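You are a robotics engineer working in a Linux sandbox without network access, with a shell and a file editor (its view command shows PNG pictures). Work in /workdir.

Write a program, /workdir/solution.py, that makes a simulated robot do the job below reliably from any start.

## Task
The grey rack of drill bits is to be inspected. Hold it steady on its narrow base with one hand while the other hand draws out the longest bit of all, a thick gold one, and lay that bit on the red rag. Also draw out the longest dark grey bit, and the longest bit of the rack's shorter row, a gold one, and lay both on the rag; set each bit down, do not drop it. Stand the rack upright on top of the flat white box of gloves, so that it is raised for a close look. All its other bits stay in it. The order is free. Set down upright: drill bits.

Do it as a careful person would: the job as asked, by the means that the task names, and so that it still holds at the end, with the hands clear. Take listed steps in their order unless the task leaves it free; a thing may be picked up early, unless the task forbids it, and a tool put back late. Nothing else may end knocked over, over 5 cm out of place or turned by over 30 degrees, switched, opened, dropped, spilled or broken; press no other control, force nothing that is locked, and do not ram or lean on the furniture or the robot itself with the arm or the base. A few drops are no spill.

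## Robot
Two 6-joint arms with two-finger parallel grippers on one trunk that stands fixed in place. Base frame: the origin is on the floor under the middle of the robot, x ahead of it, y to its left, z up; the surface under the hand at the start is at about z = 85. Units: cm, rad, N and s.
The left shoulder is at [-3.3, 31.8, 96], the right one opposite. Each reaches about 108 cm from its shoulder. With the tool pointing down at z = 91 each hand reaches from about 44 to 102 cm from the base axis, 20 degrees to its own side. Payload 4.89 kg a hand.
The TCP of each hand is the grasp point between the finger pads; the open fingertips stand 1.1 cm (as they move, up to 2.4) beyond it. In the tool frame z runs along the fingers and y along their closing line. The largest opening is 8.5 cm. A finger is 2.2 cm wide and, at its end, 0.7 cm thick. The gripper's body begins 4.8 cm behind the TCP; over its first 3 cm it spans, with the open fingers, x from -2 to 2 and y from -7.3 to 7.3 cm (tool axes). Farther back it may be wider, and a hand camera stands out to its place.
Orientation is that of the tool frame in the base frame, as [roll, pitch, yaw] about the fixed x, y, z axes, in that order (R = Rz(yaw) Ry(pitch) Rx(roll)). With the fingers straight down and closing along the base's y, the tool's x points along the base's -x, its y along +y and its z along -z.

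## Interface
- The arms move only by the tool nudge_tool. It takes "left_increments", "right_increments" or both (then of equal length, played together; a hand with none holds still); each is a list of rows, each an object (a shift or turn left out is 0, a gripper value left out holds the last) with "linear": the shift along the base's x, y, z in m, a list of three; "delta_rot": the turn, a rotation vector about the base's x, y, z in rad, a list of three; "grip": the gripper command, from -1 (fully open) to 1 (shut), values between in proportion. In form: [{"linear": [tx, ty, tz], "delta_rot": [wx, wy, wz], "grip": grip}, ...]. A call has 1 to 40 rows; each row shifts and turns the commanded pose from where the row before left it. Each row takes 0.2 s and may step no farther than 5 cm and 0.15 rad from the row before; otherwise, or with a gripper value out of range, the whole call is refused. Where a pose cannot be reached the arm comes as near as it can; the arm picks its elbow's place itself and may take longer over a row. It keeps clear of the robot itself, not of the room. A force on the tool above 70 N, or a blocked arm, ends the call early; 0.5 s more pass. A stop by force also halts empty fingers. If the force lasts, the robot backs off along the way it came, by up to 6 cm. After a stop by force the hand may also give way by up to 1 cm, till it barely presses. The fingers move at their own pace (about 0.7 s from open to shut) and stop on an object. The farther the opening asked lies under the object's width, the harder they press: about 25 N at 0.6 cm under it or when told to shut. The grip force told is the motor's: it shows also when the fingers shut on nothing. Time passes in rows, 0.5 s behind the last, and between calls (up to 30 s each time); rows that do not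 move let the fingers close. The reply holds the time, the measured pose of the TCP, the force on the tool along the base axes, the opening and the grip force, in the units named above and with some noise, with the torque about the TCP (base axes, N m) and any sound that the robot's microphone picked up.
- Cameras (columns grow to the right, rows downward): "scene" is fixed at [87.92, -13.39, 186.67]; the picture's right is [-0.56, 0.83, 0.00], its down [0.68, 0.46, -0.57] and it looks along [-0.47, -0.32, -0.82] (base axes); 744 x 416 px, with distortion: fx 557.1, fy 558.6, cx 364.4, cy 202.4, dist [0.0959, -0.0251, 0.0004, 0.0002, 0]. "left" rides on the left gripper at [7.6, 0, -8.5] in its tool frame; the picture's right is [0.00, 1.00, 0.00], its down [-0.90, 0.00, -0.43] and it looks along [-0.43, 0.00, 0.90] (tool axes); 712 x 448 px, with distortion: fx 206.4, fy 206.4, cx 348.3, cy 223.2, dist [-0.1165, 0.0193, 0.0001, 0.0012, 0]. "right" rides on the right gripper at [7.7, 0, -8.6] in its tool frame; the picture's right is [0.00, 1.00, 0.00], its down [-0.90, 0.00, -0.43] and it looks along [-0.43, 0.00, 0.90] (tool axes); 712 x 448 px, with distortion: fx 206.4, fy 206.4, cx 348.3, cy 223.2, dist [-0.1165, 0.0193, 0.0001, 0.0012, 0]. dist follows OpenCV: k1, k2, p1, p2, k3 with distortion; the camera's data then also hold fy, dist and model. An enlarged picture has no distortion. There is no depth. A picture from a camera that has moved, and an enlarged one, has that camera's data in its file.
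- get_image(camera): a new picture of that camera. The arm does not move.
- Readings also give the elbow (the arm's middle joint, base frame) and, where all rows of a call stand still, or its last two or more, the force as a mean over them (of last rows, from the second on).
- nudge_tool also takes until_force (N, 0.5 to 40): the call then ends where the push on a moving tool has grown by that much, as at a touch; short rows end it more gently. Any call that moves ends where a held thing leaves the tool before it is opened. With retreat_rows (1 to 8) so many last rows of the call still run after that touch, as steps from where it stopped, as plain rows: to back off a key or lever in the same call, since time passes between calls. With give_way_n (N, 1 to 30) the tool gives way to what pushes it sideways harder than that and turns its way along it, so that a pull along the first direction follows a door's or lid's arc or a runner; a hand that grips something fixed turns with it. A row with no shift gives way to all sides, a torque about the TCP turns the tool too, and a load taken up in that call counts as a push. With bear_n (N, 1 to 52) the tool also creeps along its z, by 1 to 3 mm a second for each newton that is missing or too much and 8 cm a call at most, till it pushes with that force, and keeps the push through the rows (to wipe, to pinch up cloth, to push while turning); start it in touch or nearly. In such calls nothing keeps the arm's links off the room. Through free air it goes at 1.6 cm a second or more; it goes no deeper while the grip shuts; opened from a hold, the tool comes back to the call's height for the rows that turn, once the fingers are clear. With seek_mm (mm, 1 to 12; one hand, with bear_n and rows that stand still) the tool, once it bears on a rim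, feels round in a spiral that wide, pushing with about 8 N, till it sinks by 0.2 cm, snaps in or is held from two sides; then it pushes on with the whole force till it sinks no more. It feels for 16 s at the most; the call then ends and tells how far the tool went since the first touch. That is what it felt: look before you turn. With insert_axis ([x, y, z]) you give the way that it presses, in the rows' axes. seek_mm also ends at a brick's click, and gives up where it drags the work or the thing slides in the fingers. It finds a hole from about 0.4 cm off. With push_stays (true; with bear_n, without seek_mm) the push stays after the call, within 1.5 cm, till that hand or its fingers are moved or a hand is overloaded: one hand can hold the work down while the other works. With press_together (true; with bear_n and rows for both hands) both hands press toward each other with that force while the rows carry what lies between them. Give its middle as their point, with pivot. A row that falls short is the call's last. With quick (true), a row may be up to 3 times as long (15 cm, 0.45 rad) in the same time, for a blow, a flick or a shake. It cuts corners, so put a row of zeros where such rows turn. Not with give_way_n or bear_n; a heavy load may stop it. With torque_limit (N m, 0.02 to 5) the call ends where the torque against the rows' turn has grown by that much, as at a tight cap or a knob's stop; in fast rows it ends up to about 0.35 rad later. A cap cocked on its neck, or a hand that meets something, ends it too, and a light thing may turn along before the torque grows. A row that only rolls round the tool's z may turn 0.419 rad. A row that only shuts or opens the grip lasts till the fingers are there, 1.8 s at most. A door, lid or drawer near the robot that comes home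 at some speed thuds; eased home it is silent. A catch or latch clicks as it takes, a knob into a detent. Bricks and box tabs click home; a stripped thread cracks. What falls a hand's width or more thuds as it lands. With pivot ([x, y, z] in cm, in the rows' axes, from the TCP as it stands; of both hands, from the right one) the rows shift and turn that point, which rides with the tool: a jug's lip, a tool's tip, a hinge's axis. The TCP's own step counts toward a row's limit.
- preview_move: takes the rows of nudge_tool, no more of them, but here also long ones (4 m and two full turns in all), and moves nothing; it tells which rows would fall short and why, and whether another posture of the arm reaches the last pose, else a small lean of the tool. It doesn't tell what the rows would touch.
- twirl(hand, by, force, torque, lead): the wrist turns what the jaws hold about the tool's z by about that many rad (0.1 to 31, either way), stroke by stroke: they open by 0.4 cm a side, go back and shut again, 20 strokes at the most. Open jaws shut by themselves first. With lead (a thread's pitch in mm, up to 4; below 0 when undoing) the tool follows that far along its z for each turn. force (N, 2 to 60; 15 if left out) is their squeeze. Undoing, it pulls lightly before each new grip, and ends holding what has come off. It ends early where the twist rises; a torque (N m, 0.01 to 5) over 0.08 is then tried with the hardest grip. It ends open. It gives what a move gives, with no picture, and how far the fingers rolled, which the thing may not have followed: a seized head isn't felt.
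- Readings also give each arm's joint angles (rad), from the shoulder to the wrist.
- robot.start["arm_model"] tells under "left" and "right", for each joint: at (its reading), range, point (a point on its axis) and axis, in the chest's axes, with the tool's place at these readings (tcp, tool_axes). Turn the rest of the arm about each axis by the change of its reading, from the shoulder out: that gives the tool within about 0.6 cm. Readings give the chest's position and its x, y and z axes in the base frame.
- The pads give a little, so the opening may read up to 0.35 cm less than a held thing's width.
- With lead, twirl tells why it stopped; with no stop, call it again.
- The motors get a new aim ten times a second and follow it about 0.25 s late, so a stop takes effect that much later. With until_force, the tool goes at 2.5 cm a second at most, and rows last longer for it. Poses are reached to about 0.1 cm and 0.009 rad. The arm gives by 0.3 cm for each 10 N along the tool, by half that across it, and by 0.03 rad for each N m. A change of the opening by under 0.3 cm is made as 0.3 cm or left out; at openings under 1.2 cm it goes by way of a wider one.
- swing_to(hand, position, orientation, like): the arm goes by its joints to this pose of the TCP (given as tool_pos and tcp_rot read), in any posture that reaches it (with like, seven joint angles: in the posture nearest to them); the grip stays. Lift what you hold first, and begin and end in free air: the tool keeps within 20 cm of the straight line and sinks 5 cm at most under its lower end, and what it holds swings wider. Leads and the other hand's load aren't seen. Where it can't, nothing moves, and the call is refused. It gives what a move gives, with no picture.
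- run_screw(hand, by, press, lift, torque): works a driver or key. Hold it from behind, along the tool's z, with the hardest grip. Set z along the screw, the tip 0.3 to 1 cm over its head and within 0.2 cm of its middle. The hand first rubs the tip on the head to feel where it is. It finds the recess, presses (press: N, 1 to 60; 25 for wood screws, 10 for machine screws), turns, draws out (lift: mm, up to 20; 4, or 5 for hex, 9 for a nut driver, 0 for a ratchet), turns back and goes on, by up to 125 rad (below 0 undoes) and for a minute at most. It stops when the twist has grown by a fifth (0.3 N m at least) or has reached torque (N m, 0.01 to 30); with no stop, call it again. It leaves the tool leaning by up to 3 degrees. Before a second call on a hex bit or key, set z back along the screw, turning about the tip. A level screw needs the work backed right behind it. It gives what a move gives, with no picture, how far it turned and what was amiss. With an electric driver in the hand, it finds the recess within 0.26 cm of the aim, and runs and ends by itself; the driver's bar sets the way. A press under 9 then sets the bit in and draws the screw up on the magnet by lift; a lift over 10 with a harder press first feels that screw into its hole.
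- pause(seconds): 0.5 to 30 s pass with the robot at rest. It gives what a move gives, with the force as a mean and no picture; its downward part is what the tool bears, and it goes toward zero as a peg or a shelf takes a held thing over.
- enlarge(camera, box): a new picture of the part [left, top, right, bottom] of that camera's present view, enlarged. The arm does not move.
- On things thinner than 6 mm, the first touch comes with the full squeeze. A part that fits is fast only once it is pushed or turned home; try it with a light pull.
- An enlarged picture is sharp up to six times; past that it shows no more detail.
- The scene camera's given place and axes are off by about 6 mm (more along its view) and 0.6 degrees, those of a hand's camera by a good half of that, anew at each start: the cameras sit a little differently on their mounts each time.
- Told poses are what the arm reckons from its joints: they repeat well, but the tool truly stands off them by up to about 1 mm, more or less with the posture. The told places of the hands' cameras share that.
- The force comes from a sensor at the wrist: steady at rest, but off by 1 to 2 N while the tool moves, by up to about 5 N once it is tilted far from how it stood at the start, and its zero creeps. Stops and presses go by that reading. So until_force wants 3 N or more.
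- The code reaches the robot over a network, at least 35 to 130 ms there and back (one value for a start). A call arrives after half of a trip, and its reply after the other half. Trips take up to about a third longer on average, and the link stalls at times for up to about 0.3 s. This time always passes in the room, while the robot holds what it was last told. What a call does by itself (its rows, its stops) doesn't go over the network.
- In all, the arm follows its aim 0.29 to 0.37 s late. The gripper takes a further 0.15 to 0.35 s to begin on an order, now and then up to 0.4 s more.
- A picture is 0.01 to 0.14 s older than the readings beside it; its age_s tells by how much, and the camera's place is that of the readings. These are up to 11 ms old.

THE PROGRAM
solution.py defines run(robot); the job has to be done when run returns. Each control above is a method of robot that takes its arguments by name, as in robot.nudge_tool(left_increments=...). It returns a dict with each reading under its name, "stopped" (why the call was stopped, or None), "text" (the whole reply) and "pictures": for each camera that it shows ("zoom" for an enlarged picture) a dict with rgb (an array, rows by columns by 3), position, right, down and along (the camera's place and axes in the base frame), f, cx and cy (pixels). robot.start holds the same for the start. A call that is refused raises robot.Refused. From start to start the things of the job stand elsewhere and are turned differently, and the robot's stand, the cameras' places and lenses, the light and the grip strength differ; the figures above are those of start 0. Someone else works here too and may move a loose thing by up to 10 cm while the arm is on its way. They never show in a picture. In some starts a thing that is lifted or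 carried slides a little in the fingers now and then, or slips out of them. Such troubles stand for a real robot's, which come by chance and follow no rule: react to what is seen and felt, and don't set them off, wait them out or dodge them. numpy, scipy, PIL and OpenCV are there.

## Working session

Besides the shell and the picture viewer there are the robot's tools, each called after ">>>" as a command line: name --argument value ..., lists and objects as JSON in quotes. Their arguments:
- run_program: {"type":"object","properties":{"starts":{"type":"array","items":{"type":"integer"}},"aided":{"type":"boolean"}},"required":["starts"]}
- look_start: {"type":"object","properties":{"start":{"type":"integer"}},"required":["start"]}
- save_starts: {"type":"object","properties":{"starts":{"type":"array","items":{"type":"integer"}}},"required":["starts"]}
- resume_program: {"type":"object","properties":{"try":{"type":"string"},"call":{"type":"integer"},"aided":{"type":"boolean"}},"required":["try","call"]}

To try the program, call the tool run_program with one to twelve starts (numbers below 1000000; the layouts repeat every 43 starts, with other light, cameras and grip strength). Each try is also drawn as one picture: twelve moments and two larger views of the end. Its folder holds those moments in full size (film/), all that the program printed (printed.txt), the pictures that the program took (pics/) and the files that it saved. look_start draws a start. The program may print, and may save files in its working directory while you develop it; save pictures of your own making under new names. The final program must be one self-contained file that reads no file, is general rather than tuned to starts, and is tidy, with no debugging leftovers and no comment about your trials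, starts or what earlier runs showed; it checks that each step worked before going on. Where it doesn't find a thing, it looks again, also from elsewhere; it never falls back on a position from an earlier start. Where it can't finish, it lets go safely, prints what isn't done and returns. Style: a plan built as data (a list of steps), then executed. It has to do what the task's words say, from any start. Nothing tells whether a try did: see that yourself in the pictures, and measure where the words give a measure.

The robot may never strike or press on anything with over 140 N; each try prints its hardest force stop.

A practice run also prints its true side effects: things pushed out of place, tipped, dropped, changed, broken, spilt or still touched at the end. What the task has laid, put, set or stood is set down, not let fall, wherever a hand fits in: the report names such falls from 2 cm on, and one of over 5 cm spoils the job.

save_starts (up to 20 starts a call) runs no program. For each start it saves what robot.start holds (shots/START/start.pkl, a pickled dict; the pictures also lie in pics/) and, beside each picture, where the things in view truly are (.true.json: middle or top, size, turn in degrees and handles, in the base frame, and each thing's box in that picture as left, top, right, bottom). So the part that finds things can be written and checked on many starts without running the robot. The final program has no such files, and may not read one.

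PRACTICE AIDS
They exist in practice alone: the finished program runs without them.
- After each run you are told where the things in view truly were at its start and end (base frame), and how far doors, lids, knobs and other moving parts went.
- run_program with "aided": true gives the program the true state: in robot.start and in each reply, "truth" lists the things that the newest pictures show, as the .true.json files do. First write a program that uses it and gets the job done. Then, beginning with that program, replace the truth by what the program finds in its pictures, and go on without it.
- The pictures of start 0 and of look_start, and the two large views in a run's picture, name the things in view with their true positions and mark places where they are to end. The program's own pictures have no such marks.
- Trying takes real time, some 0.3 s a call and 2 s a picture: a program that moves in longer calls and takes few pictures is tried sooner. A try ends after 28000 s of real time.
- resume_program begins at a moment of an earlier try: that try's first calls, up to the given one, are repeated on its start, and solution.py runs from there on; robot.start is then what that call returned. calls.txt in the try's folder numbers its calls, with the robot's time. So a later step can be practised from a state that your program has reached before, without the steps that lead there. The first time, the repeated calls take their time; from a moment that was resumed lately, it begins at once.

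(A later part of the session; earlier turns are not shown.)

>>> run_program --starts '[600,605,611,618,624,631,637,642,650,657,664,670]'

```text
start 600: the program ran to its end; ended at 267 s after 121 calls; force stops 0; side effects: none; picture: runs/023_start600/film.png
truly, at the start (base frame, cm): drill index middle [52.3, -55.8, 93.2], turned -13.0 degrees; 10 mm drill bit middle [47.3, -55.2, 95.7], turned 71.0 degrees; shop rag middle [53.3, -24.2, 85.1], its own corners [[44.4, -16.0, 85.1], [45.0, -32.7, 85.2], [61.7, -32.2, 85.1], [61.1, -15.5, 85.2]], 100% lying open; 9.5 mm drill bit middle [48.7, -55.5, 95.5], turned 108.0 degrees; 6.8 mm drill bit middle [46.7, -57.3, 93.6], turned -13.0 degrees; box of nitrile gloves middle [44.9, -81.9, 88.3], turned -90.0 degrees; 9 mm drill bit middle [50.1, -55.8, 95.3], turned 145.0 degrees; 8.7 mm drill bit middle [51.4, -56.1, 95.1], turned -178.0 degrees; 8.5 mm drill bit middle [52.7, -56.4, 95.1], turned -141.0 degrees; 6.4 mm drill bit middle [48.8, -57.8, 93.5], turned 61.0 degrees; 8 mm drill bit middle [53.9, -56.7, 94.8], turned -104.0 degrees; 6 mm drill bit middle [49.9, -58.0, 93.3], turned 98.0 degrees; 5.8 mm drill bit middle [50.9, -58.2, 93.2], turned 135.0 degrees; 7.5 mm drill bit middle [55.1, -57.0, 94.6], turned -67.0 degrees; 5.5 mm drill bit middle [51.8, -58.5, 93.1], turned 172.0 degrees; 7.2 mm drill bit middle [56.3, -57.2, 94.5], turned -30.0 degrees
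truly, at the end (base frame, cm): drill index middle [44.5, -82.0, 99.8], turned -89.0 degrees; 10 mm drill bit middle [53.0, -24.3, 85.6], turned 138.0 degrees; shop rag middle [53.3, -24.2, 85.1], its own corners [[44.4, -16.0, 85.1], [45.0, -32.7, 85.2], [61.7, -32.2, 85.1], [61.1, -15.5, 85.2]], 100% lying open; 9.5 mm drill bit middle [55.6, -26.4, 85.5], turned 137.0 degrees; 6.8 mm drill bit middle [50.7, -21.8, 85.4], turned -44.0 degrees; box of nitrile gloves middle [44.9, -81.9, 88.3], turned -90.0 degrees; 9 mm drill bit middle [44.0, -79.8, 101.9], turned 69.0 degrees; 6.4 mm drill bit middle [41.7, -79.0, 100.1], turned -15.0 degrees; 8.7 mm drill bit middle [44.0, -81.1, 101.7], turned 106.0 degrees; 6 mm drill bit middle [41.8, -80.1, 99.9], turned 22.0 degrees; 8.5 mm drill bit middle [44.0, -82.5, 101.7], turned 143.0 degrees; 5.8 mm drill bit middle [41.8, -81.2, 99.8], turned 59.0 degrees; 8 mm drill bit middle [44.0, -83.7, 101.4], turned 180.0 degrees; 5.5 mm drill bit middle [41.8, -82.2, 99.7], turned 96.0 degrees; 5.2 mm drill bit middle [41.8, -83.2, 99.5], turned 133.0 degrees; 7.5 mm drill bit middle [44.0, -85.0, 101.2], turned -143.0 degrees
Trouble with 'lay the longest bit of the short row on the rag': the rack is not seen where it was
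Done.

start 605: the program ran to its end; ended at 240 s after 111 calls; force stops 0; side effects: none; picture: runs/023_start605/film.png
truly, at the start (base frame, cm): drill index middle [45.8, -43.1, 93.2], turned -121.0 degrees; 10 mm drill bit middle [48.0, -38.5, 95.7], turned -37.0 degrees; shop rag middle [43.3, -14.2, 85.1], its own corners [[34.4, -6.0, 85.1], [35.0, -22.7, 85.2], [51.7, -22.2, 85.1], [51.1, -5.5, 85.2]], 100% lying open; 9.5 mm drill bit middle [47.3, -39.8, 95.5], turned 0.0 degrees; 6.8 mm drill bit middle [46.2, -37.3, 93.6], turned -121.0 degrees; box of nitrile gloves middle [47.1, -81.4, 88.3], turned 79.0 degrees; 7 mm drill bit middle [42.7, -47.4, 94.4], turned -101.0 degrees; 7.2 mm drill bit middle [43.3, -46.4, 94.5], turned -138.0 degrees; 7.5 mm drill bit middle [43.9, -45.4, 94.6], turned -175.0 degrees; 8 mm drill bit middle [44.6, -44.3, 94.8], turned 148.0 degrees; 8.5 mm drill bit middle [45.2, -43.2, 95.1], turned 111.0 degrees; 8.7 mm drill bit middle [45.9, -42.1, 95.1], turned 74.0 degrees; 9 mm drill bit middle [46.6, -40.9, 95.3], turned 37.0 degrees; 4 mm drill bit middle [40.6, -46.6, 92.4], turned -74.0 degrees; 4.2 mm drill bit middle [41.1, -45.9, 92.5], turned -111.0 degrees; 4.5 mm drill bit middle [41.5, -45.1, 92.6], turned -148.0 degrees
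truly, at the end (base frame, cm): drill index middle [47.1, -81.4, 99.8], turned -101.0 degrees; 10 mm drill bit middle [43.0, -14.8, 85.6], turned 136.0 degrees; shop rag middle [43.3, -14.2, 85.1], its own corners [[34.4, -6.0, 85.1], [35.0, -22.7, 85.2], [51.7, -22.2, 85.1], [51.1, -5.5, 85.2]], 100% lying open; 9.5 mm drill bit middle [45.2, -16.9, 85.5], turned 135.0 degrees; 6.8 mm drill bit middle [40.8, -12.2, 85.4], turned -45.0 degrees; box of nitrile gloves middle [47.1, -81.4, 88.3], turned 79.0 degrees; 9 mm drill bit middle [47.0, -79.2, 101.8], turned 57.0 degrees; 6.4 mm drill bit middle [45.0, -78.0, 100.0], turned -27.0 degrees; 8.7 mm drill bit middle [46.8, -80.5, 101.7], turned 94.0 degrees; 6 mm drill bit middle [44.8, -79.1, 99.8], turned 10.0 degrees; 5.8 mm drill bit middle [44.6, -80.1, 99.8], turned 47.0 degrees; 8.5 mm drill bit middle [46.5, -81.8, 101.6], turned 131.0 degrees; 5.5 mm drill bit middle [44.4, -81.1, 99.6], turned 84.0 degrees; 8 mm drill bit middle [46.3, -83.1, 101.4], turned 168.0 degrees; 5.2 mm drill bit middle [44.2, -82.0, 99.5], turned 121.0 degrees; 7.5 mm drill bit middle [46.1, -84.3, 101.2], turned -155.0 degrees
truly, parts that move: receiver switch slides from 0 (shut) to 10 (open) mm: 0 at the start, 0 to 0 on the way, 0 at the end; tester button slides from 0 (shut) to 3 (open) mm: -0 at the start, -0 to -0 on the way, -0 at the end; servo arm turns from -50 (shut) to 50 (open) degrees: -0 at the start, -0 to -0 on the way, -0 at the end
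Done.

start 611: the program ran to its end; ended at 246 s after 111 calls; force stops 0; side effects: none; picture: runs/023_start611/film.png
truly, at the start (base frame, cm): drill index middle [44.1, -42.6, 93.2], turned 51.0 degrees; 10 mm drill bit middle [41.2, -46.8, 95.7], turned 135.0 degrees; shop rag middle [48.3, -19.2, 85.1], its own corners [[39.4, -11.0, 85.1], [40.0, -27.7, 85.2], [56.7, -27.2, 85.1], [56.1, -10.5, 85.2]], 100% lying open; 9.5 mm drill bit middle [42.1, -45.7, 95.5], turned 172.0 degrees; 6.8 mm drill bit middle [42.8, -48.3, 93.6], turned 51.0 degrees; box of nitrile gloves middle [44.8, -70.1, 88.3], turned -68.0 degrees; 9 mm drill bit middle [43.0, -44.6, 95.3], turned -151.0 degrees; 8.7 mm drill bit middle [43.9, -43.6, 95.1], turned -114.0 degrees; 8.5 mm drill bit middle [44.7, -42.5, 95.1], turned -77.0 degrees; 6.4 mm drill bit middle [44.2, -46.6, 93.5], turned 125.0 degrees; 8 mm drill bit middle [45.5, -41.6, 94.8], turned -40.0 degrees; 7.5 mm drill bit middle [46.3, -40.6, 94.6], turned -3.0 degrees; 5.8 mm drill bit middle [45.6, -45.0, 93.2], turned -161.0 degrees; 7.2 mm drill bit middle [47.1, -39.7, 94.5], turned 34.0 degrees; 7 mm drill bit middle [47.8, -38.8, 94.4], turned 71.0 degrees; 4 mm drill bit middle [49.7, -39.9, 92.4], turned 98.0 degrees
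truly, at the end (base frame, cm): drill index middle [44.5, -70.1, 99.8], turned -68.0 degrees; 10 mm drill bit middle [48.3, -19.6, 85.6], turned 138.0 degrees; shop rag middle [48.3, -19.2, 85.1], its own corners [[39.4, -11.0, 85.1], [40.0, -27.7, 85.2], [56.7, -27.2, 85.1], [56.1, -10.5, 85.2]], 100% lying open; 9.5 mm drill bit middle [50.6, -21.7, 85.5], turned 137.0 degrees; 6.8 mm drill bit middle [46.0, -17.2, 85.4], turned 137.0 degrees; box of nitrile gloves middle [44.8, -70.1, 88.3], turned -68.0 degrees; 9 mm drill bit middle [43.3, -68.2, 101.9], turned 90.0 degrees; 8.7 mm drill bit middle [43.8, -69.5, 101.7], turned 127.0 degrees; 8.5 mm drill bit middle [44.3, -70.7, 101.7], turned 164.0 degrees; 6.4 mm drill bit middle [40.9, -68.3, 100.1], turned 6.0 degrees; 8 mm drill bit middle [44.7, -71.9, 101.4], turned -159.0 degrees; 6 mm drill bit middle [41.3, -69.3, 99.9], turned 43.0 degrees; 5.8 mm drill bit middle [41.7, -70.3, 99.8], turned 80.0 degrees; 7.5 mm drill bit middle [45.2, -73.1, 101.2], turned -122.0 degrees; 5.5 mm drill bit middle [42.1, -71.2, 99.7], turned 117.0 degrees; 7.2 mm drill bit middle [45.6, -74.2, 101.1], turned -85.0 degrees
Done.

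start 618: the program ran to its end; ended at 250 s after 111 calls; force stops 0; side effects: none; picture: runs/023_start618/film.png
truly, at the start (base frame, cm): drill index middle [48.4, -43.5, 93.2], turned -157.0 degrees; 10 mm drill bit middle [52.8, -41.1, 95.7], turned -73.0 degrees; shop rag middle [48.3, -19.2, 85.1], its own corners [[39.4, -11.0, 85.1], [40.0, -27.7, 85.2], [56.7, -27.2, 85.1], [56.1, -10.5, 85.2]], 100% lying open; 9.5 mm drill bit middle [51.5, -41.6, 95.5], turned -36.0 degrees; 6.8 mm drill bit middle [52.1, -39.0, 93.6], turned -157.0 degrees; box of nitrile gloves middle [49.1, -85.8, 88.3], turned -97.0 degrees; 8.5 mm drill bit middle [47.8, -43.2, 95.1], turned 75.0 degrees; 8.7 mm drill bit middle [49.0, -42.7, 95.1], turned 38.0 degrees; 8 mm drill bit middle [46.6, -43.7, 94.8], turned 112.0 degrees; 9 mm drill bit middle [50.2, -42.2, 95.3], turned 1.0 degrees; 7.5 mm drill bit middle [45.4, -44.2, 94.6], turned 149.0 degrees; 7.2 mm drill bit middle [44.3, -44.7, 94.5], turned -174.0 degrees; 7 mm drill bit middle [43.3, -45.1, 94.4], turned -137.0 degrees; 5.8 mm drill bit middle [48.1, -40.7, 93.2], turned -9.0 degrees; 5.5 mm drill bit middle [47.2, -41.1, 93.1], turned 28.0 degrees; 5.2 mm drill bit middle [46.3, -41.4, 92.9], turned 65.0 degrees
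truly, at the end (base frame, cm): drill index middle [49.0, -85.7, 99.8], turned -97.0 degrees; 10 mm drill bit middle [48.4, -19.4, 85.6], turned 138.0 degrees; shop rag middle [48.3, -19.2, 85.1], its own corners [[39.4, -11.0, 85.1], [40.0, -27.7, 85.2], [56.7, -27.2, 85.1], [56.1, -10.5, 85.2]], 100% lying open; 9.5 mm drill bit middle [50.6, -21.6, 85.5], turned 136.0 degrees; 6.8 mm drill bit middle [45.9, -17.1, 85.4], turned -44.0 degrees; box of nitrile gloves middle [49.1, -85.8, 88.3], turned -97.0 degrees; 9 mm drill bit middle [48.8, -83.4, 101.9], turned 61.0 degrees; 6.4 mm drill bit middle [46.7, -82.4, 100.1], turned -23.0 degrees; 6 mm drill bit middle [46.6, -83.5, 99.9], turned 14.0 degrees; 8.7 mm drill bit middle [48.6, -84.8, 101.7], turned 98.0 degrees; 5.8 mm drill bit middle [46.4, -84.5, 99.8], turned 51.0 degrees; 8.5 mm drill bit middle [48.5, -86.1, 101.7], turned 135.0 degrees; 5.5 mm drill bit middle [46.3, -85.5, 99.7], turned 88.0 degrees; 8 mm drill bit middle [48.3, -87.3, 101.4], turned 172.0 degrees; 5.2 mm drill bit middle [46.2, -86.5, 99.5], turned 125.0 degrees; 7.5 mm drill bit middle [48.2, -88.6, 101.2], turned -151.0 degrees
truly, parts that move: receiver switch slides from 0 (shut) to 10 (open) mm: 0 at the start, 0 to 0 on the way, 0 at the end; tester button slides from 0 (shut) to 3 (open) mm: -0 at the start, -0 to -0 on the way, -0 at the end; servo arm turns from -50 (shut) to 50 (open) degrees: -0 at the start, -0 to -0 on the way, -0 at the end
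Done.

start 624: the program ran to its end; ended at 242 s after 111 calls; force stops 0; side effects: none; picture: runs/023_start624/film.png
truly, at the start (base frame, cm): drill index middle [45.6, -43.6, 93.2], turned -117.0 degrees; 10 mm drill bit middle [47.4, -38.9, 95.7], turned -33.0 degrees; shop rag middle [48.3, -14.2, 85.1], its own corners [[39.4, -6.0, 85.1], [40.0, -22.7, 85.2], [56.7, -22.2, 85.1], [56.1, -5.5, 85.2]], 100% lying open; 9.5 mm drill bit middle [46.7, -40.1, 95.5], turned 4.0 degrees; 6.8 mm drill bit middle [45.5, -37.7, 93.6], turned -117.0 degrees; box of nitrile gloves middle [46.2, -82.5, 88.3], turned -56.0 degrees; 8.7 mm drill bit middle [45.5, -42.6, 95.1], turned 78.0 degrees; 8.5 mm drill bit middle [44.9, -43.8, 95.1], turned 115.0 degrees; 9 mm drill bit middle [46.1, -41.4, 95.3], turned 41.0 degrees; 8 mm drill bit middle [44.4, -44.9, 94.8], turned 152.0 degrees; 7.5 mm drill bit middle [43.8, -46.0, 94.6], turned -171.0 degrees; 7.2 mm drill bit middle [43.3, -47.1, 94.5], turned -134.0 degrees; 7 mm drill bit middle [42.7, -48.1, 94.4], turned -97.0 degrees; 6.4 mm drill bit middle [44.5, -39.7, 93.5], turned -43.0 degrees; 5.8 mm drill bit middle [43.6, -41.6, 93.2], turned 31.0 degrees; 6 mm drill bit middle [44.0, -40.7, 93.3], turned -6.0 degrees
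truly, at the end (base frame, cm): drill index middle [46.1, -82.7, 99.8], turned -57.0 degrees; 10 mm drill bit middle [48.1, -14.7, 85.6], turned 138.0 degrees; shop rag middle [48.3, -14.2, 85.1], its own corners [[39.4, -6.0, 85.1], [40.0, -22.7, 85.2], [56.7, -22.2, 85.1], [56.1, -5.5, 85.2]], 100% lying open; 9.5 mm drill bit middle [50.2, -16.9, 85.5], turned 137.0 degrees; 6.8 mm drill bit middle [45.6, -12.4, 85.4], turned -44.0 degrees; box of nitrile gloves middle [46.2, -82.5, 88.3], turned -56.0 degrees; 9 mm drill bit middle [44.5, -81.1, 101.9], turned 101.0 degrees; 8.7 mm drill bit middle [45.2, -82.2, 101.7], turned 138.0 degrees; 6.4 mm drill bit middle [42.2, -81.6, 100.1], turned 17.0 degrees; 8.5 mm drill bit middle [46.0, -83.3, 101.7], turned 175.0 degrees; 6 mm drill bit middle [42.8, -82.5, 99.9], turned 54.0 degrees; 8 mm drill bit middle [46.7, -84.4, 101.4], turned -148.0 degrees; 5.8 mm drill bit middle [43.4, -83.4, 99.8], turned 91.0 degrees; 5.5 mm drill bit middle [43.9, -84.3, 99.7], turned 128.0 degrees; 7.5 mm drill bit middle [47.3, -85.4, 101.2], turned -111.0 degrees; 5.2 mm drill bit middle [44.5, -85.1, 99.5], turned 165.0 degrees
truly, parts that move: tester button slides from 0 (shut) to 3 (open) mm: -0 at the start, -0 to -0 on the way, -0 at the end; servo arm turns from -50 (shut) to 50 (open) degrees: -0 at the start, -0 to -0 on the way, -0 at the end; receiver switch slides from 0 (shut) to 10 (open) mm: 0 at the start, 0 to 0 on the way, 0 at the end
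Done.

start 631: the program ran to its end; ended at 241 s after 111 calls; force stops 0; side effects: none; picture: runs/023_start631/film.png
truly, at the start (base frame, cm): drill index middle [56.7, -39.4, 93.2], turned -174.0 degrees; 10 mm drill bit middle [61.7, -38.4, 95.7], turned -90.0 degrees; shop rag middle [48.3, -19.2, 85.1], its own corners [[39.4, -11.0, 85.1], [40.0, -27.7, 85.2], [56.7, -27.2, 85.1], [56.1, -10.5, 85.2]], 100% lying open; 9.5 mm drill bit middle [60.2, -38.5, 95.5], turned -53.0 degrees; 6.8 mm drill bit middle [61.6, -36.2, 93.6], turned -174.0 degrees; box of nitrile gloves middle [44.2, -68.1, 88.3], turned -38.0 degrees; 7 mm drill bit middle [51.4, -39.5, 94.4], turned -154.0 degrees; 7.2 mm drill bit middle [52.5, -39.3, 94.5], turned 169.0 degrees; 7.5 mm drill bit middle [53.7, -39.2, 94.6], turned 132.0 degrees; 8 mm drill bit middle [54.9, -39.1, 94.8], turned 95.0 degrees; 4.2 mm drill bit middle [51.6, -37.2, 92.5], turned -164.0 degrees; 4.5 mm drill bit middle [52.5, -37.1, 92.6], turned 159.0 degrees; 8.5 mm drill bit middle [56.2, -39.0, 95.1], turned 58.0 degrees; 4.8 mm drill bit middle [53.4, -37.0, 92.8], turned 122.0 degrees; 8.7 mm drill bit middle [57.5, -38.8, 95.1], turned 21.0 degrees; 5 mm drill bit middle [54.4, -36.9, 92.8], turned 85.0 degrees
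truly, at the end (base frame, cm): drill index middle [44.0, -68.4, 99.8], turned -38.0 degrees; 10 mm drill bit middle [48.2, -19.7, 85.6], turned 135.0 degrees; shop rag middle [48.3, -19.2, 85.1], its own corners [[39.4, -11.0, 85.1], [40.0, -27.7, 85.2], [56.7, -27.2, 85.1], [56.1, -10.5, 85.2]], 100% lying open; 9.5 mm drill bit middle [50.6, -21.9, 85.5], turned 136.0 degrees; 6.8 mm drill bit middle [45.9, -17.7, 85.4], turned 136.0 degrees; box of nitrile gloves middle [44.2, -68.1, 88.3], turned -38.0 degrees; 9 mm drill bit middle [42.0, -67.4, 101.9], turned 120.0 degrees; 8.7 mm drill bit middle [43.1, -68.2, 101.7], turned 157.0 degrees; 8.5 mm drill bit middle [44.1, -69.0, 101.7], turned -166.0 degrees; 8 mm drill bit middle [45.1, -69.8, 101.4], turned -129.0 degrees; 7.5 mm drill bit middle [46.1, -70.6, 101.2], turned -92.0 degrees; 6.4 mm drill bit middle [40.0, -68.6, 100.1], turned 36.0 degrees; 7.2 mm drill bit middle [47.0, -71.3, 101.1], turned -55.0 degrees; 6 mm drill bit middle [40.9, -69.3, 99.9], turned 73.0 degrees; 5.8 mm drill bit middle [41.7, -69.9, 99.8], turned 110.0 degrees; 7 mm drill bit middle [47.9, -72.0, 101.0], turned -18.0 degrees
Done.

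start 637: the program ran to its end; ended at 244 s after 111 calls; force stops 0; side effects: none; picture: runs/023_start637/film.png
truly, at the start (base frame, cm): drill index middle [42.6, -33.5, 93.2], turned 166.0 degrees; 10 mm drill bit middle [47.6, -34.2, 95.7], turned -110.0 degrees; shop rag middle [48.3, -14.2, 85.1], its own corners [[39.4, -6.0, 85.1], [40.0, -22.7, 85.2], [56.7, -22.2, 85.1], [56.1, -5.5, 85.2]], 100% lying open; 9.5 mm drill bit middle [46.2, -33.9, 95.5], turned -73.0 degrees; 6.8 mm drill bit middle [48.2, -32.1, 93.6], turned 166.0 degrees; box of nitrile gloves middle [46.2, -81.1, 88.3], turned -107.0 degrees; 7 mm drill bit middle [37.5, -31.7, 94.4], turned -174.0 degrees; 7.2 mm drill bit middle [38.6, -32.0, 94.5], turned 149.0 degrees; 7.5 mm drill bit middle [39.8, -32.3, 94.6], turned 112.0 degrees; 8 mm drill bit middle [41.0, -32.6, 94.8], turned 75.0 degrees; 8.5 mm drill bit middle [42.2, -32.9, 95.1], turned 38.0 degrees; 8.7 mm drill bit middle [43.5, -33.2, 95.1], turned 1.0 degrees; 9 mm drill bit middle [44.8, -33.5, 95.3], turned -36.0 degrees; 4 mm drill bit middle [37.7, -29.5, 92.4], turned -147.0 degrees; 4.2 mm drill bit middle [38.5, -29.7, 92.5], turned 176.0 degrees; 4.5 mm drill bit middle [39.4, -29.9, 92.6], turned 139.0 degrees
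truly, at the end (base frame, cm): drill index middle [46.1, -81.2, 99.8], turned -106.0 degrees; 10 mm drill bit middle [48.4, -14.5, 85.6], turned 137.0 degrees; shop rag middle [48.3, -14.2, 85.1], its own corners [[39.4, -6.0, 85.1], [40.0, -22.7, 85.2], [56.7, -22.2, 85.1], [56.1, -5.5, 85.2]], 100% lying open; 9.5 mm drill bit middle [50.7, -16.8, 85.5], turned 137.0 degrees; 6.8 mm drill bit middle [46.0, -12.2, 85.4], turned -44.0 degrees; box of nitrile gloves middle [46.2, -81.1, 88.3], turned -107.0 degrees; 9 mm drill bit middle [46.3, -78.9, 101.9], turned 52.0 degrees; 6.4 mm drill bit middle [44.4, -77.6, 100.1], turned -32.0 degrees; 8.7 mm drill bit middle [45.9, -80.2, 101.7], turned 89.0 degrees; 6 mm drill bit middle [44.1, -78.6, 99.9], turned 5.0 degrees; 5.8 mm drill bit middle [43.8, -79.6, 99.8], turned 42.0 degrees; 8.5 mm drill bit middle [45.5, -81.5, 101.7], turned 126.0 degrees; 5.5 mm drill bit middle [43.5, -80.6, 99.7], turned 79.0 degrees; 8 mm drill bit middle [45.2, -82.7, 101.4], turned 163.0 degrees; 5.2 mm drill bit middle [43.2, -81.5, 99.5], turned 116.0 degrees; 7.5 mm drill bit middle [44.8, -83.9, 101.2], turned -160.0 degrees
truly, parts that move: receiver switch slides from 0 (shut) to 10 (open) mm: 0 at the start, 0 to 0 on the way, 0 at the end; tester button slides from 0 (shut) to 3 (open) mm: -0 at the start, -0 to -0 on the way, -0 at the end
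Done.

start 642: the program ran to its end; ended at 239 s after 111 calls; force stops 0; side effects: none; picture: runs/023_start642/film.png
truly, at the start (base frame, cm): drill index middle [49.4, -53.9, 93.2], turned 19.0 degrees; 10 mm drill bit middle [44.8, -56.0, 95.7], turned 103.0 degrees; shop rag middle [53.3, -19.2, 85.1], its own corners [[44.4, -11.0, 85.1], [45.0, -27.7, 85.2], [61.7, -27.2, 85.1], [61.1, -10.5, 85.2]], 100% lying open; 9.5 mm drill bit middle [46.2, -55.5, 95.5], turned 140.0 degrees; 6.8 mm drill bit middle [45.4, -58.1, 93.6], turned 19.0 degrees; box of nitrile gloves middle [50.6, -78.3, 88.3], turned -95.0 degrees; 8.5 mm drill bit middle [50.0, -54.2, 95.1], turned -109.0 degrees; 8 mm drill bit middle [51.2, -53.8, 94.8], turned -72.0 degrees; 8.7 mm drill bit middle [48.8, -54.7, 95.1], turned -146.0 degrees; 7.5 mm drill bit middle [52.4, -53.5, 94.6], turned -35.0 degrees; 7.2 mm drill bit middle [53.5, -53.1, 94.5], turned 2.0 degrees; 9 mm drill bit middle [47.5, -55.1, 95.3], turned 177.0 degrees; 7 mm drill bit middle [54.6, -52.7, 94.4], turned 39.0 degrees; 5 mm drill bit middle [52.3, -55.8, 92.8], turned -82.0 degrees; 5.2 mm drill bit middle [51.3, -56.1, 92.9], turned -119.0 degrees; 5.5 mm drill bit middle [50.4, -56.4, 93.1], turned -156.0 degrees
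truly, at the end (base frame, cm): drill index middle [50.5, -78.2, 99.8], turned -94.0 degrees; 10 mm drill bit middle [53.3, -19.9, 85.6], turned 138.0 degrees; shop rag middle [53.3, -19.2, 85.1], its own corners [[44.4, -11.0, 85.1], [45.0, -27.7, 85.2], [61.7, -27.2, 85.1], [61.1, -10.5, 85.2]], 100% lying open; 9.5 mm drill bit middle [55.6, -22.1, 85.5], turned 136.0 degrees; 6.8 mm drill bit middle [50.9, -17.6, 85.4], turned -44.0 degrees; box of nitrile gloves middle [50.6, -78.3, 88.3], turned -95.0 degrees; 9 mm drill bit middle [50.2, -75.9, 101.9], turned 64.0 degrees; 6.4 mm drill bit middle [48.1, -75.0, 100.1], turned -20.0 degrees; 8.7 mm drill bit middle [50.1, -77.3, 101.7], turned 101.0 degrees; 6 mm drill bit middle [48.0, -76.1, 99.9], turned 17.0 degrees; 8.5 mm drill bit middle [50.0, -78.6, 101.7], turned 138.0 degrees; 5.8 mm drill bit middle [47.9, -77.1, 99.8], turned 54.0 degrees; 5.5 mm drill bit middle [47.8, -78.1, 99.7], turned 91.0 degrees; 8 mm drill bit middle [49.9, -79.9, 101.4], turned 175.0 degrees; 5.2 mm drill bit middle [47.8, -79.1, 99.5], turned 128.0 degrees; 7.5 mm drill bit middle [49.8, -81.1, 101.2], turned -148.0 degrees
Done.

start 650: the program ran to its end; ended at 241 s after 113 calls; force stops 0; side effects: none; picture: runs/023_start650/film.png
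truly, at the start (base frame, cm): drill index middle [46.6, -44.7, 93.2], turned 60.0 degrees; 10 mm drill bit middle [44.5, -49.3, 95.7], turned 144.0 degrees; shop rag middle [48.3, -19.2, 85.1], its own corners [[39.4, -11.0, 85.1], [40.0, -27.7, 85.2], [56.7, -27.2, 85.1], [56.1, -10.5, 85.2]], 100% lying open; 9.5 mm drill bit middle [45.2, -48.1, 95.5], turned -179.0 degrees; 6.8 mm drill bit middle [46.3, -50.6, 93.6], turned 60.0 degrees; box of nitrile gloves middle [48.7, -62.6, 88.3], turned 167.0 degrees; 9 mm drill bit middle [45.9, -46.9, 95.3], turned -142.0 degrees; 8.7 mm drill bit middle [46.6, -45.7, 95.1], turned -105.0 degrees; 8.5 mm drill bit middle [47.3, -44.6, 95.1], turned -68.0 degrees; 8 mm drill bit middle [47.9, -43.5, 94.8], turned -31.0 degrees; 7.5 mm drill bit middle [48.5, -42.4, 94.6], turned 6.0 degrees; 6.4 mm drill bit middle [47.4, -48.7, 93.5], turned 134.0 degrees; 7.2 mm drill bit middle [49.2, -41.4, 94.5], turned 43.0 degrees; 6 mm drill bit middle [48.0, -47.7, 93.3], turned 171.0 degrees; 5.8 mm drill bit middle [48.5, -46.8, 93.2], turned -152.0 degrees; 7 mm drill bit middle [49.7, -40.4, 94.4], turned 80.0 degrees
truly, at the end (base frame, cm): drill index middle [48.8, -62.5, 99.8], turned -13.0 degrees; 10 mm drill bit middle [48.1, -19.5, 85.6], turned 137.0 degrees; shop rag middle [48.3, -19.2, 85.1], its own corners [[39.4, -11.0, 85.1], [40.0, -27.7, 85.2], [56.7, -27.2, 85.1], [56.1, -10.5, 85.2]], 100% lying open; 9.5 mm drill bit middle [50.4, -21.7, 85.5], turned 136.0 degrees; 6.8 mm drill bit middle [45.7, -17.2, 85.4], turned -44.0 degrees; box of nitrile gloves middle [48.7, -62.6, 88.3], turned 167.0 degrees; 9 mm drill bit middle [46.5, -62.5, 101.8], turned 145.0 degrees; 8.7 mm drill bit middle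 [47.8, -62.8, 101.7], turned -178.0 degrees; 8.5 mm drill bit middle [49.1, -63.1, 101.6], turned -141.0 degrees; 8 mm drill bit middle [50.3, -63.4, 101.4], turned -104.0 degrees; 7.5 mm drill bit middle [51.5, -63.7, 101.2], turned -67.0 degrees; 7.2 mm drill bit middle [52.7, -63.9, 101.0], turned -30.0 degrees; 6.4 mm drill bit middle [45.2, -64.5, 100.0], turned 61.0 degrees; 6 mm drill bit middle [46.3, -64.7, 99.8], turned 98.0 degrees; 5.8 mm drill bit middle [47.3, -65.0, 99.7], turned 135.0 degrees; 7 mm drill bit middle [53.8, -64.2, 101.0], turned 7.0 degrees
Done.

start 657: the program ran to its end; ended at 245 s after 111 calls; force stops 0; side effects: none; picture: runs/023_start657/film.png
truly, at the start (base frame, cm): drill index middle [54.1, -34.1, 93.2], turned -97.0 degrees; 10 mm drill bit middle [54.2, -29.1, 95.7], turned -13.0 degrees; shop rag middle [48.3, -14.2, 85.1], its own corners [[39.4, -6.0, 85.1], [40.0, -22.7, 85.2], [56.7, -22.2, 85.1], [56.1, -5.5, 85.2]], 100% lying open; 9.5 mm drill bit middle [54.0, -30.5, 95.5], turned 24.0 degrees; 6.8 mm drill bit middle [52.0, -28.6, 93.6], turned -97.0 degrees; box of nitrile gloves middle [43.9, -69.3, 88.3], turned -19.0 degrees; 7 mm drill bit middle [52.9, -39.4, 94.4], turned -77.0 degrees; 7.2 mm drill bit middle [53.1, -38.2, 94.5], turned -114.0 degrees; 7.5 mm drill bit middle [53.2, -37.0, 94.6], turned -151.0 degrees; 4 mm drill bit middle [50.7, -39.4, 92.4], turned -50.0 degrees; 4.2 mm drill bit middle [50.8, -38.6, 92.5], turned -87.0 degrees; 8 mm drill bit middle [53.4, -35.8, 94.8], turned 172.0 degrees; 4.5 mm drill bit middle [50.9, -37.7, 92.6], turned -124.0 degrees; 8.5 mm drill bit middle [53.5, -34.5, 95.1], turned 135.0 degrees; 4.8 mm drill bit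 middle [51.0, -36.8, 92.8], turned -161.0 degrees; 5 mm drill bit middle [51.2, -35.9, 92.8], turned 162.0 degrees
truly, at the end (base frame, cm): drill index middle [43.8, -69.5, 99.8], turned -19.0 degrees; 10 mm drill bit middle [48.2, -14.5, 85.6], turned 138.0 degrees; shop rag middle [48.3, -14.2, 85.1], its own corners [[39.4, -6.0, 85.1], [40.0, -22.7, 85.2], [56.7, -22.2, 85.1], [56.1, -5.5, 85.2]], 100% lying open; 9.5 mm drill bit middle [50.4, -16.6, 85.5], turned 136.0 degrees; 6.8 mm drill bit middle [45.9, -12.2, 85.4], turned 136.0 degrees; box of nitrile gloves middle [43.9, -69.3, 88.3], turned -19.0 degrees; 9 mm drill bit middle [41.5, -69.2, 101.9], turned 139.0 degrees; 8.7 mm drill bit middle [42.8, -69.6, 101.7], turned 176.0 degrees; 8.5 mm drill bit middle [44.0, -70.0, 101.7], turned -147.0 degrees; 8 mm drill bit middle [45.2, -70.5, 101.4], turned -110.0 degrees; 7.5 mm drill bit middle [46.4, -70.9, 101.2], turned -73.0 degrees; 7.2 mm drill bit middle [47.5, -71.2, 101.1], turned -36.0 degrees; 7 mm drill bit middle [48.6, -71.6, 101.0], turned 1.0 degrees; 6.4 mm drill bit middle [40.1, -71.0, 100.1], turned 55.0 degrees; 6 mm drill bit middle [41.1, -71.4, 99.9], turned 92.0 degrees; 5.5 mm drill bit middle [43.0, -72.0, 99.7], turned 166.0 degrees
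Done.

start 664: the program ran to its end; ended at 248 s after 111 calls; force stops 0; side effects: none; picture: runs/023_start664/film.png
truly, at the start (base frame, cm): drill index middle [41.5, -52.9, 93.2], turned 23.0 degrees; 10 mm drill bit middle [37.1, -55.4, 95.7], turned 107.0 degrees; shop rag middle [43.3, -24.2, 85.1], its own corners [[34.4, -16.0, 85.1], [35.0, -32.7, 85.2], [51.7, -32.2, 85.1], [51.1, -15.5, 85.2]], 100% lying open; 9.5 mm drill bit middle [38.4, -54.8, 95.5], turned 144.0 degrees; 6.8 mm drill bit middle [37.8, -57.4, 93.6], turned 23.0 degrees; box of nitrile gloves middle [43.4, -73.7, 88.3], turned 172.0 degrees; 9 mm drill bit middle [39.7, -54.3, 95.3], turned -179.0 degrees; 8.7 mm drill bit middle [40.9, -53.7, 95.1], turned -142.0 degrees; 8.5 mm drill bit middle [42.1, -53.2, 95.1], turned -105.0 degrees; 8 mm drill bit middle [43.3, -52.7, 94.8], turned -68.0 degrees; 7.5 mm drill bit middle [44.4, -52.2, 94.6], turned -31.0 degrees; 7.2 mm drill bit middle [45.5, -51.8, 94.5], turned 6.0 degrees; 6.4 mm drill bit middle [39.8, -56.6, 93.5], turned 97.0 degrees; 7 mm drill bit middle [46.6, -51.3, 94.4], turned 43.0 degrees; lamp knob middle [77.7, 2.1, 135.0], turned to 90.0 degrees (shut 0.0, open 90.0); corroded battery plug middle [65.7, -15.0, 88.7], turned 63.0 degrees
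truly, at the end (base frame, cm): drill index middle [43.3, -73.5, 99.8], turned -9.0 degrees; 10 mm drill bit middle [43.5, -24.4, 85.6], turned 137.0 degrees; shop rag middle [43.3, -24.2, 85.1], its own corners [[34.4, -16.0, 85.1], [35.0, -32.7, 85.2], [51.7, -32.2, 85.1], [51.1, -15.5, 85.2]], 100% lying open; 9.5 mm drill bit middle [45.8, -26.6, 85.5], turned 137.0 degrees; 6.8 mm drill bit middle [41.1, -22.1, 85.4], turned -44.0 degrees; box of nitrile gloves middle [43.4, -73.7, 88.3], turned 172.0 degrees; 9 mm drill bit middle [41.1, -73.7, 101.8], turned 149.0 degrees; 8.7 mm drill bit middle [42.4, -73.9, 101.7], turned -174.0 degrees; 8.5 mm drill bit middle [43.7, -74.1, 101.6], turned -137.0 degrees; 8 mm drill bit middle [45.0, -74.3, 101.4], turned -100.0 degrees; 7.5 mm drill bit middle [46.2, -74.4, 101.2], turned -63.0 degrees; 7.2 mm drill bit middle [47.4, -74.6, 101.0], turned -26.0 degrees; 7 mm drill bit middle [48.5, -74.8, 101.0], turned 11.0 degrees; 6.4 mm drill bit middle [40.0, -75.7, 100.0], turned 65.0 degrees; 6 mm drill bit middle [41.0, -75.9, 99.8], turned 102.0 degrees; 5.8 mm drill bit middle [42.1, -76.0, 99.7], turned 139.0 degrees
truly, parts that move: lamp knob turns from 0 (shut) to 90 (open) degrees: 90 at the start, 90 to 90 on the way, 90 at the end
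Done.

start 670: the program ran to its end; ended at 249 s after 112 calls; force stops 0; side effects: none; picture: runs/023_start670/film.png
truly, at the start (base frame, cm): drill index middle [54.0, -38.1, 93.2], turned -70.0 degrees; 10 mm drill bit middle [51.8, -33.5, 95.7], turned 14.0 degrees; shop rag middle [48.3, -19.2, 85.1], its own corners [[39.4, -11.0, 85.1], [40.0, -27.7, 85.2], [56.7, -27.2, 85.1], [56.1, -10.5, 85.2]], 100% lying open; 9.5 mm drill bit middle [52.3, -34.8, 95.5], turned 51.0 degrees; 6.8 mm drill bit middle [49.7, -34.1, 93.6], turned -70.0 degrees; box of nitrile gloves middle [45.2, -64.4, 88.3], turned 53.0 degrees; 7 mm drill bit middle [55.3, -43.2, 94.4], turned -50.0 degrees; 7.2 mm drill bit middle [54.9, -42.1, 94.5], turned -87.0 degrees; 4 mm drill bit middle [53.4, -44.3, 92.4], turned -23.0 degrees; 7.5 mm drill bit middle [54.5, -41.0, 94.6], turned -124.0 degrees; 4.2 mm drill bit middle [53.1, -43.5, 92.5], turned -60.0 degrees; 4.5 mm drill bit middle [52.8, -42.7, 92.6], turned -97.0 degrees; 8 mm drill bit middle [54.1, -39.8, 94.8], turned -161.0 degrees; 4.8 mm drill bit middle [52.5, -41.8, 92.8], turned -134.0 degrees; 8.5 mm drill bit middle [53.7, -38.6, 95.1], turned 162.0 degrees; 5 mm drill bit middle [52.1, -40.9, 92.8], turned -171.0 degrees
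truly, at the end (base frame, cm): drill index middle [45.1, -64.4, 99.8], turned -127.0 degrees; 10 mm drill bit middle [47.8, -19.7, 85.6], turned 138.0 degrees; shop rag middle [48.3, -19.2, 85.1], its own corners [[39.4, -11.0, 85.1], [40.0, -27.7, 85.2], [56.7, -27.2, 85.1], [56.1, -10.5, 85.2]], 100% lying open; 9.5 mm drill bit middle [50.2, -21.9, 85.5], turned 137.0 degrees; 6.8 mm drill bit middle [45.5, -17.4, 85.4], turned 137.0 degrees; box of nitrile gloves middle [45.2, -64.4, 88.3], turned 53.0 degrees; 9 mm drill bit middle [46.0, -62.3, 101.8], turned 31.0 degrees; 8.7 mm drill bit middle [45.2, -63.4, 101.7], turned 68.0 degrees; 8.5 mm drill bit middle [44.4, -64.4, 101.6], turned 105.0 degrees; 6.4 mm drill bit middle [44.7, -60.4, 100.0], turned -53.0 degrees; 8 mm drill bit middle [43.6, -65.5, 101.4], turned 142.0 degrees; 6 mm drill bit middle [44.1, -61.2, 99.8], turned -16.0 degrees; 5.8 mm drill bit middle [43.5, -62.0, 99.8], turned 21.0 degrees; 7.5 mm drill bit middle [42.9, -66.4, 101.2], turned 179.0 degrees; 5.5 mm drill bit middle [42.9, -62.8, 99.6], turned 58.0 degrees; 5.2 mm drill bit middle [42.3, -63.6, 99.5], turned 95.0 degrees
Done.
```

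```bash
cd /workdir && md5sum solution.py && cat runs/023_start600/printed.txt; cat runs/023_start600/calls.txt | cut -c1-140 | sed -n 55,95p; ls runs/023_start600/pics | grep -v json | tr '\n' ' '
```

```text
182c5c9ec6675a061e994938fbb4f0f3  solution.py
Trouble with 'lay the longest bit of the short row on the rag': the rack is not seen where it was
Done.
55 122.1 s nudge_tool
56 123.7 s nudge_tool
57 127.1 s nudge_tool
58 129.2 s nudge_tool
59 131.2 s nudge_tool
60 137.4 s nudge_tool
61 139.2 s nudge_tool
62 139.3 s get_image
63 141.9 s nudge_tool
64 142.0 s get_image
65 144.3 s nudge_tool
66 144.4 s get_image
67 149.0 s nudge_tool
68 150.1 s nudge_tool
69 151.5 s nudge_tool
70 153.9 s nudge_tool
71 154.0 s get_image
72 156.0 s nudge_tool
73 161.3 s nudge_tool
74 161.4 s get_image
75 163.8 s pause
76 168.2 s nudge_tool
77 168.3 s get_image
78 169.6 s nudge_tool
79 174.0 s nudge_tool
80 174.1 s get_image
81 177.3 s nudge_tool
82 180.2 s nudge_tool
83 181.8 s nudge_tool
84 185.2 s nudge_tool
85 187.4 s nudge_tool
86 189.3 s nudge_tool
87 195.5 s nudge_tool
88 195.6 s get_image
89 200.0 s nudge_tool
90 201.2 s nudge_tool
91 202.5 s nudge_tool
92 204.9 s nudge_tool
93 205.0 s get_image
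94 210.2 s nudge_tool
95 211.4 s nudge_tool
000_left.png 000_right.png 000_scene.png 003_left.png 004_right.png 007_right.png 011_right.png 026_right.png 033_right.png 041_left.png 046_left.png 059_left.png 065_left.png 069_left.png 081_left.png 083_left.png 085_left.png 091_left.png 095_left.png 098_left.png 102_left.png 112_left.png 117_left.png 123_right.png 127_right.png 139_right.png 145_right.png 147_left.png 
```

View /workdir/runs/023_start600/film.png

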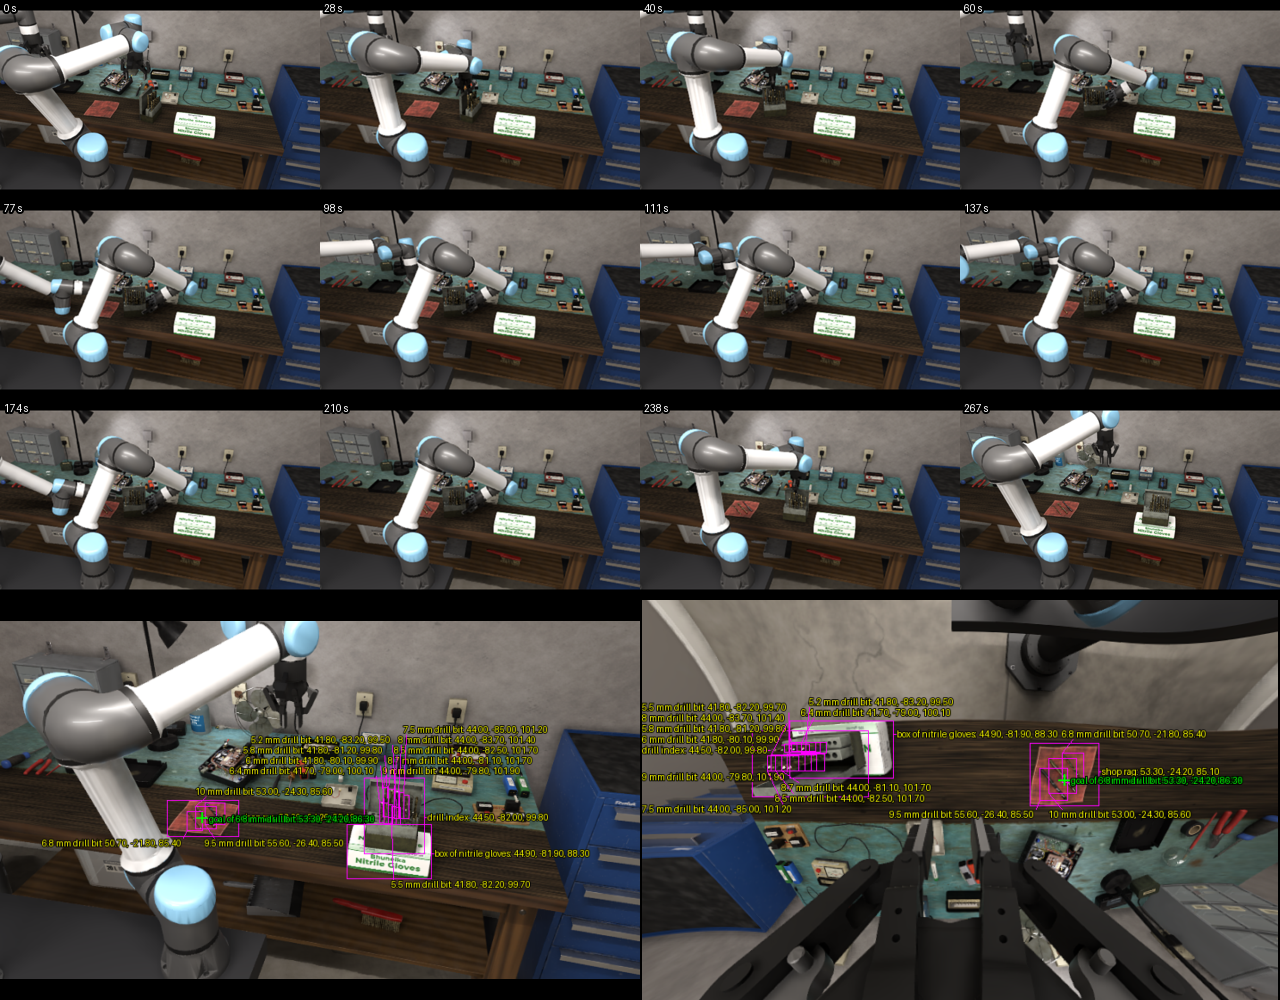

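```bash
cd /workdir/runs/023_start600 && sed -n 40,55p calls.txt; python3 - <<'E'
from PIL import Image
n=['069_left','081_left','083_left','085_left','091_left','095_left','098_left','102_left']
ims=[Image.open(f'pics/{k}.png').convert('RGB') for k in n]
W,H=ims[0].size
o=Image.new('RGB',(2*W,4*H))
for i,m in enumerate(ims): o.paste(m,((i%2)*W,(i//2)*H))
o.save('/tmp/s600.png')
E
```

```text
40 87.6 s nudge_tool
41 89.8 s nudge_tool
42 91.8 s nudge_tool
43 98.0 s nudge_tool
44 99.7 s nudge_tool
45 99.8 s get_image
46 104.4 s nudge_tool
47 105.5 s nudge_tool
48 106.9 s nudge_tool
49 109.3 s nudge_tool
50 109.4 s get_image
51 110.7 s nudge_tool
52 116.2 s nudge_tool
53 116.3 s get_image
54 119.2 s nudge_tool
55 122.1 s nudge_tool
```

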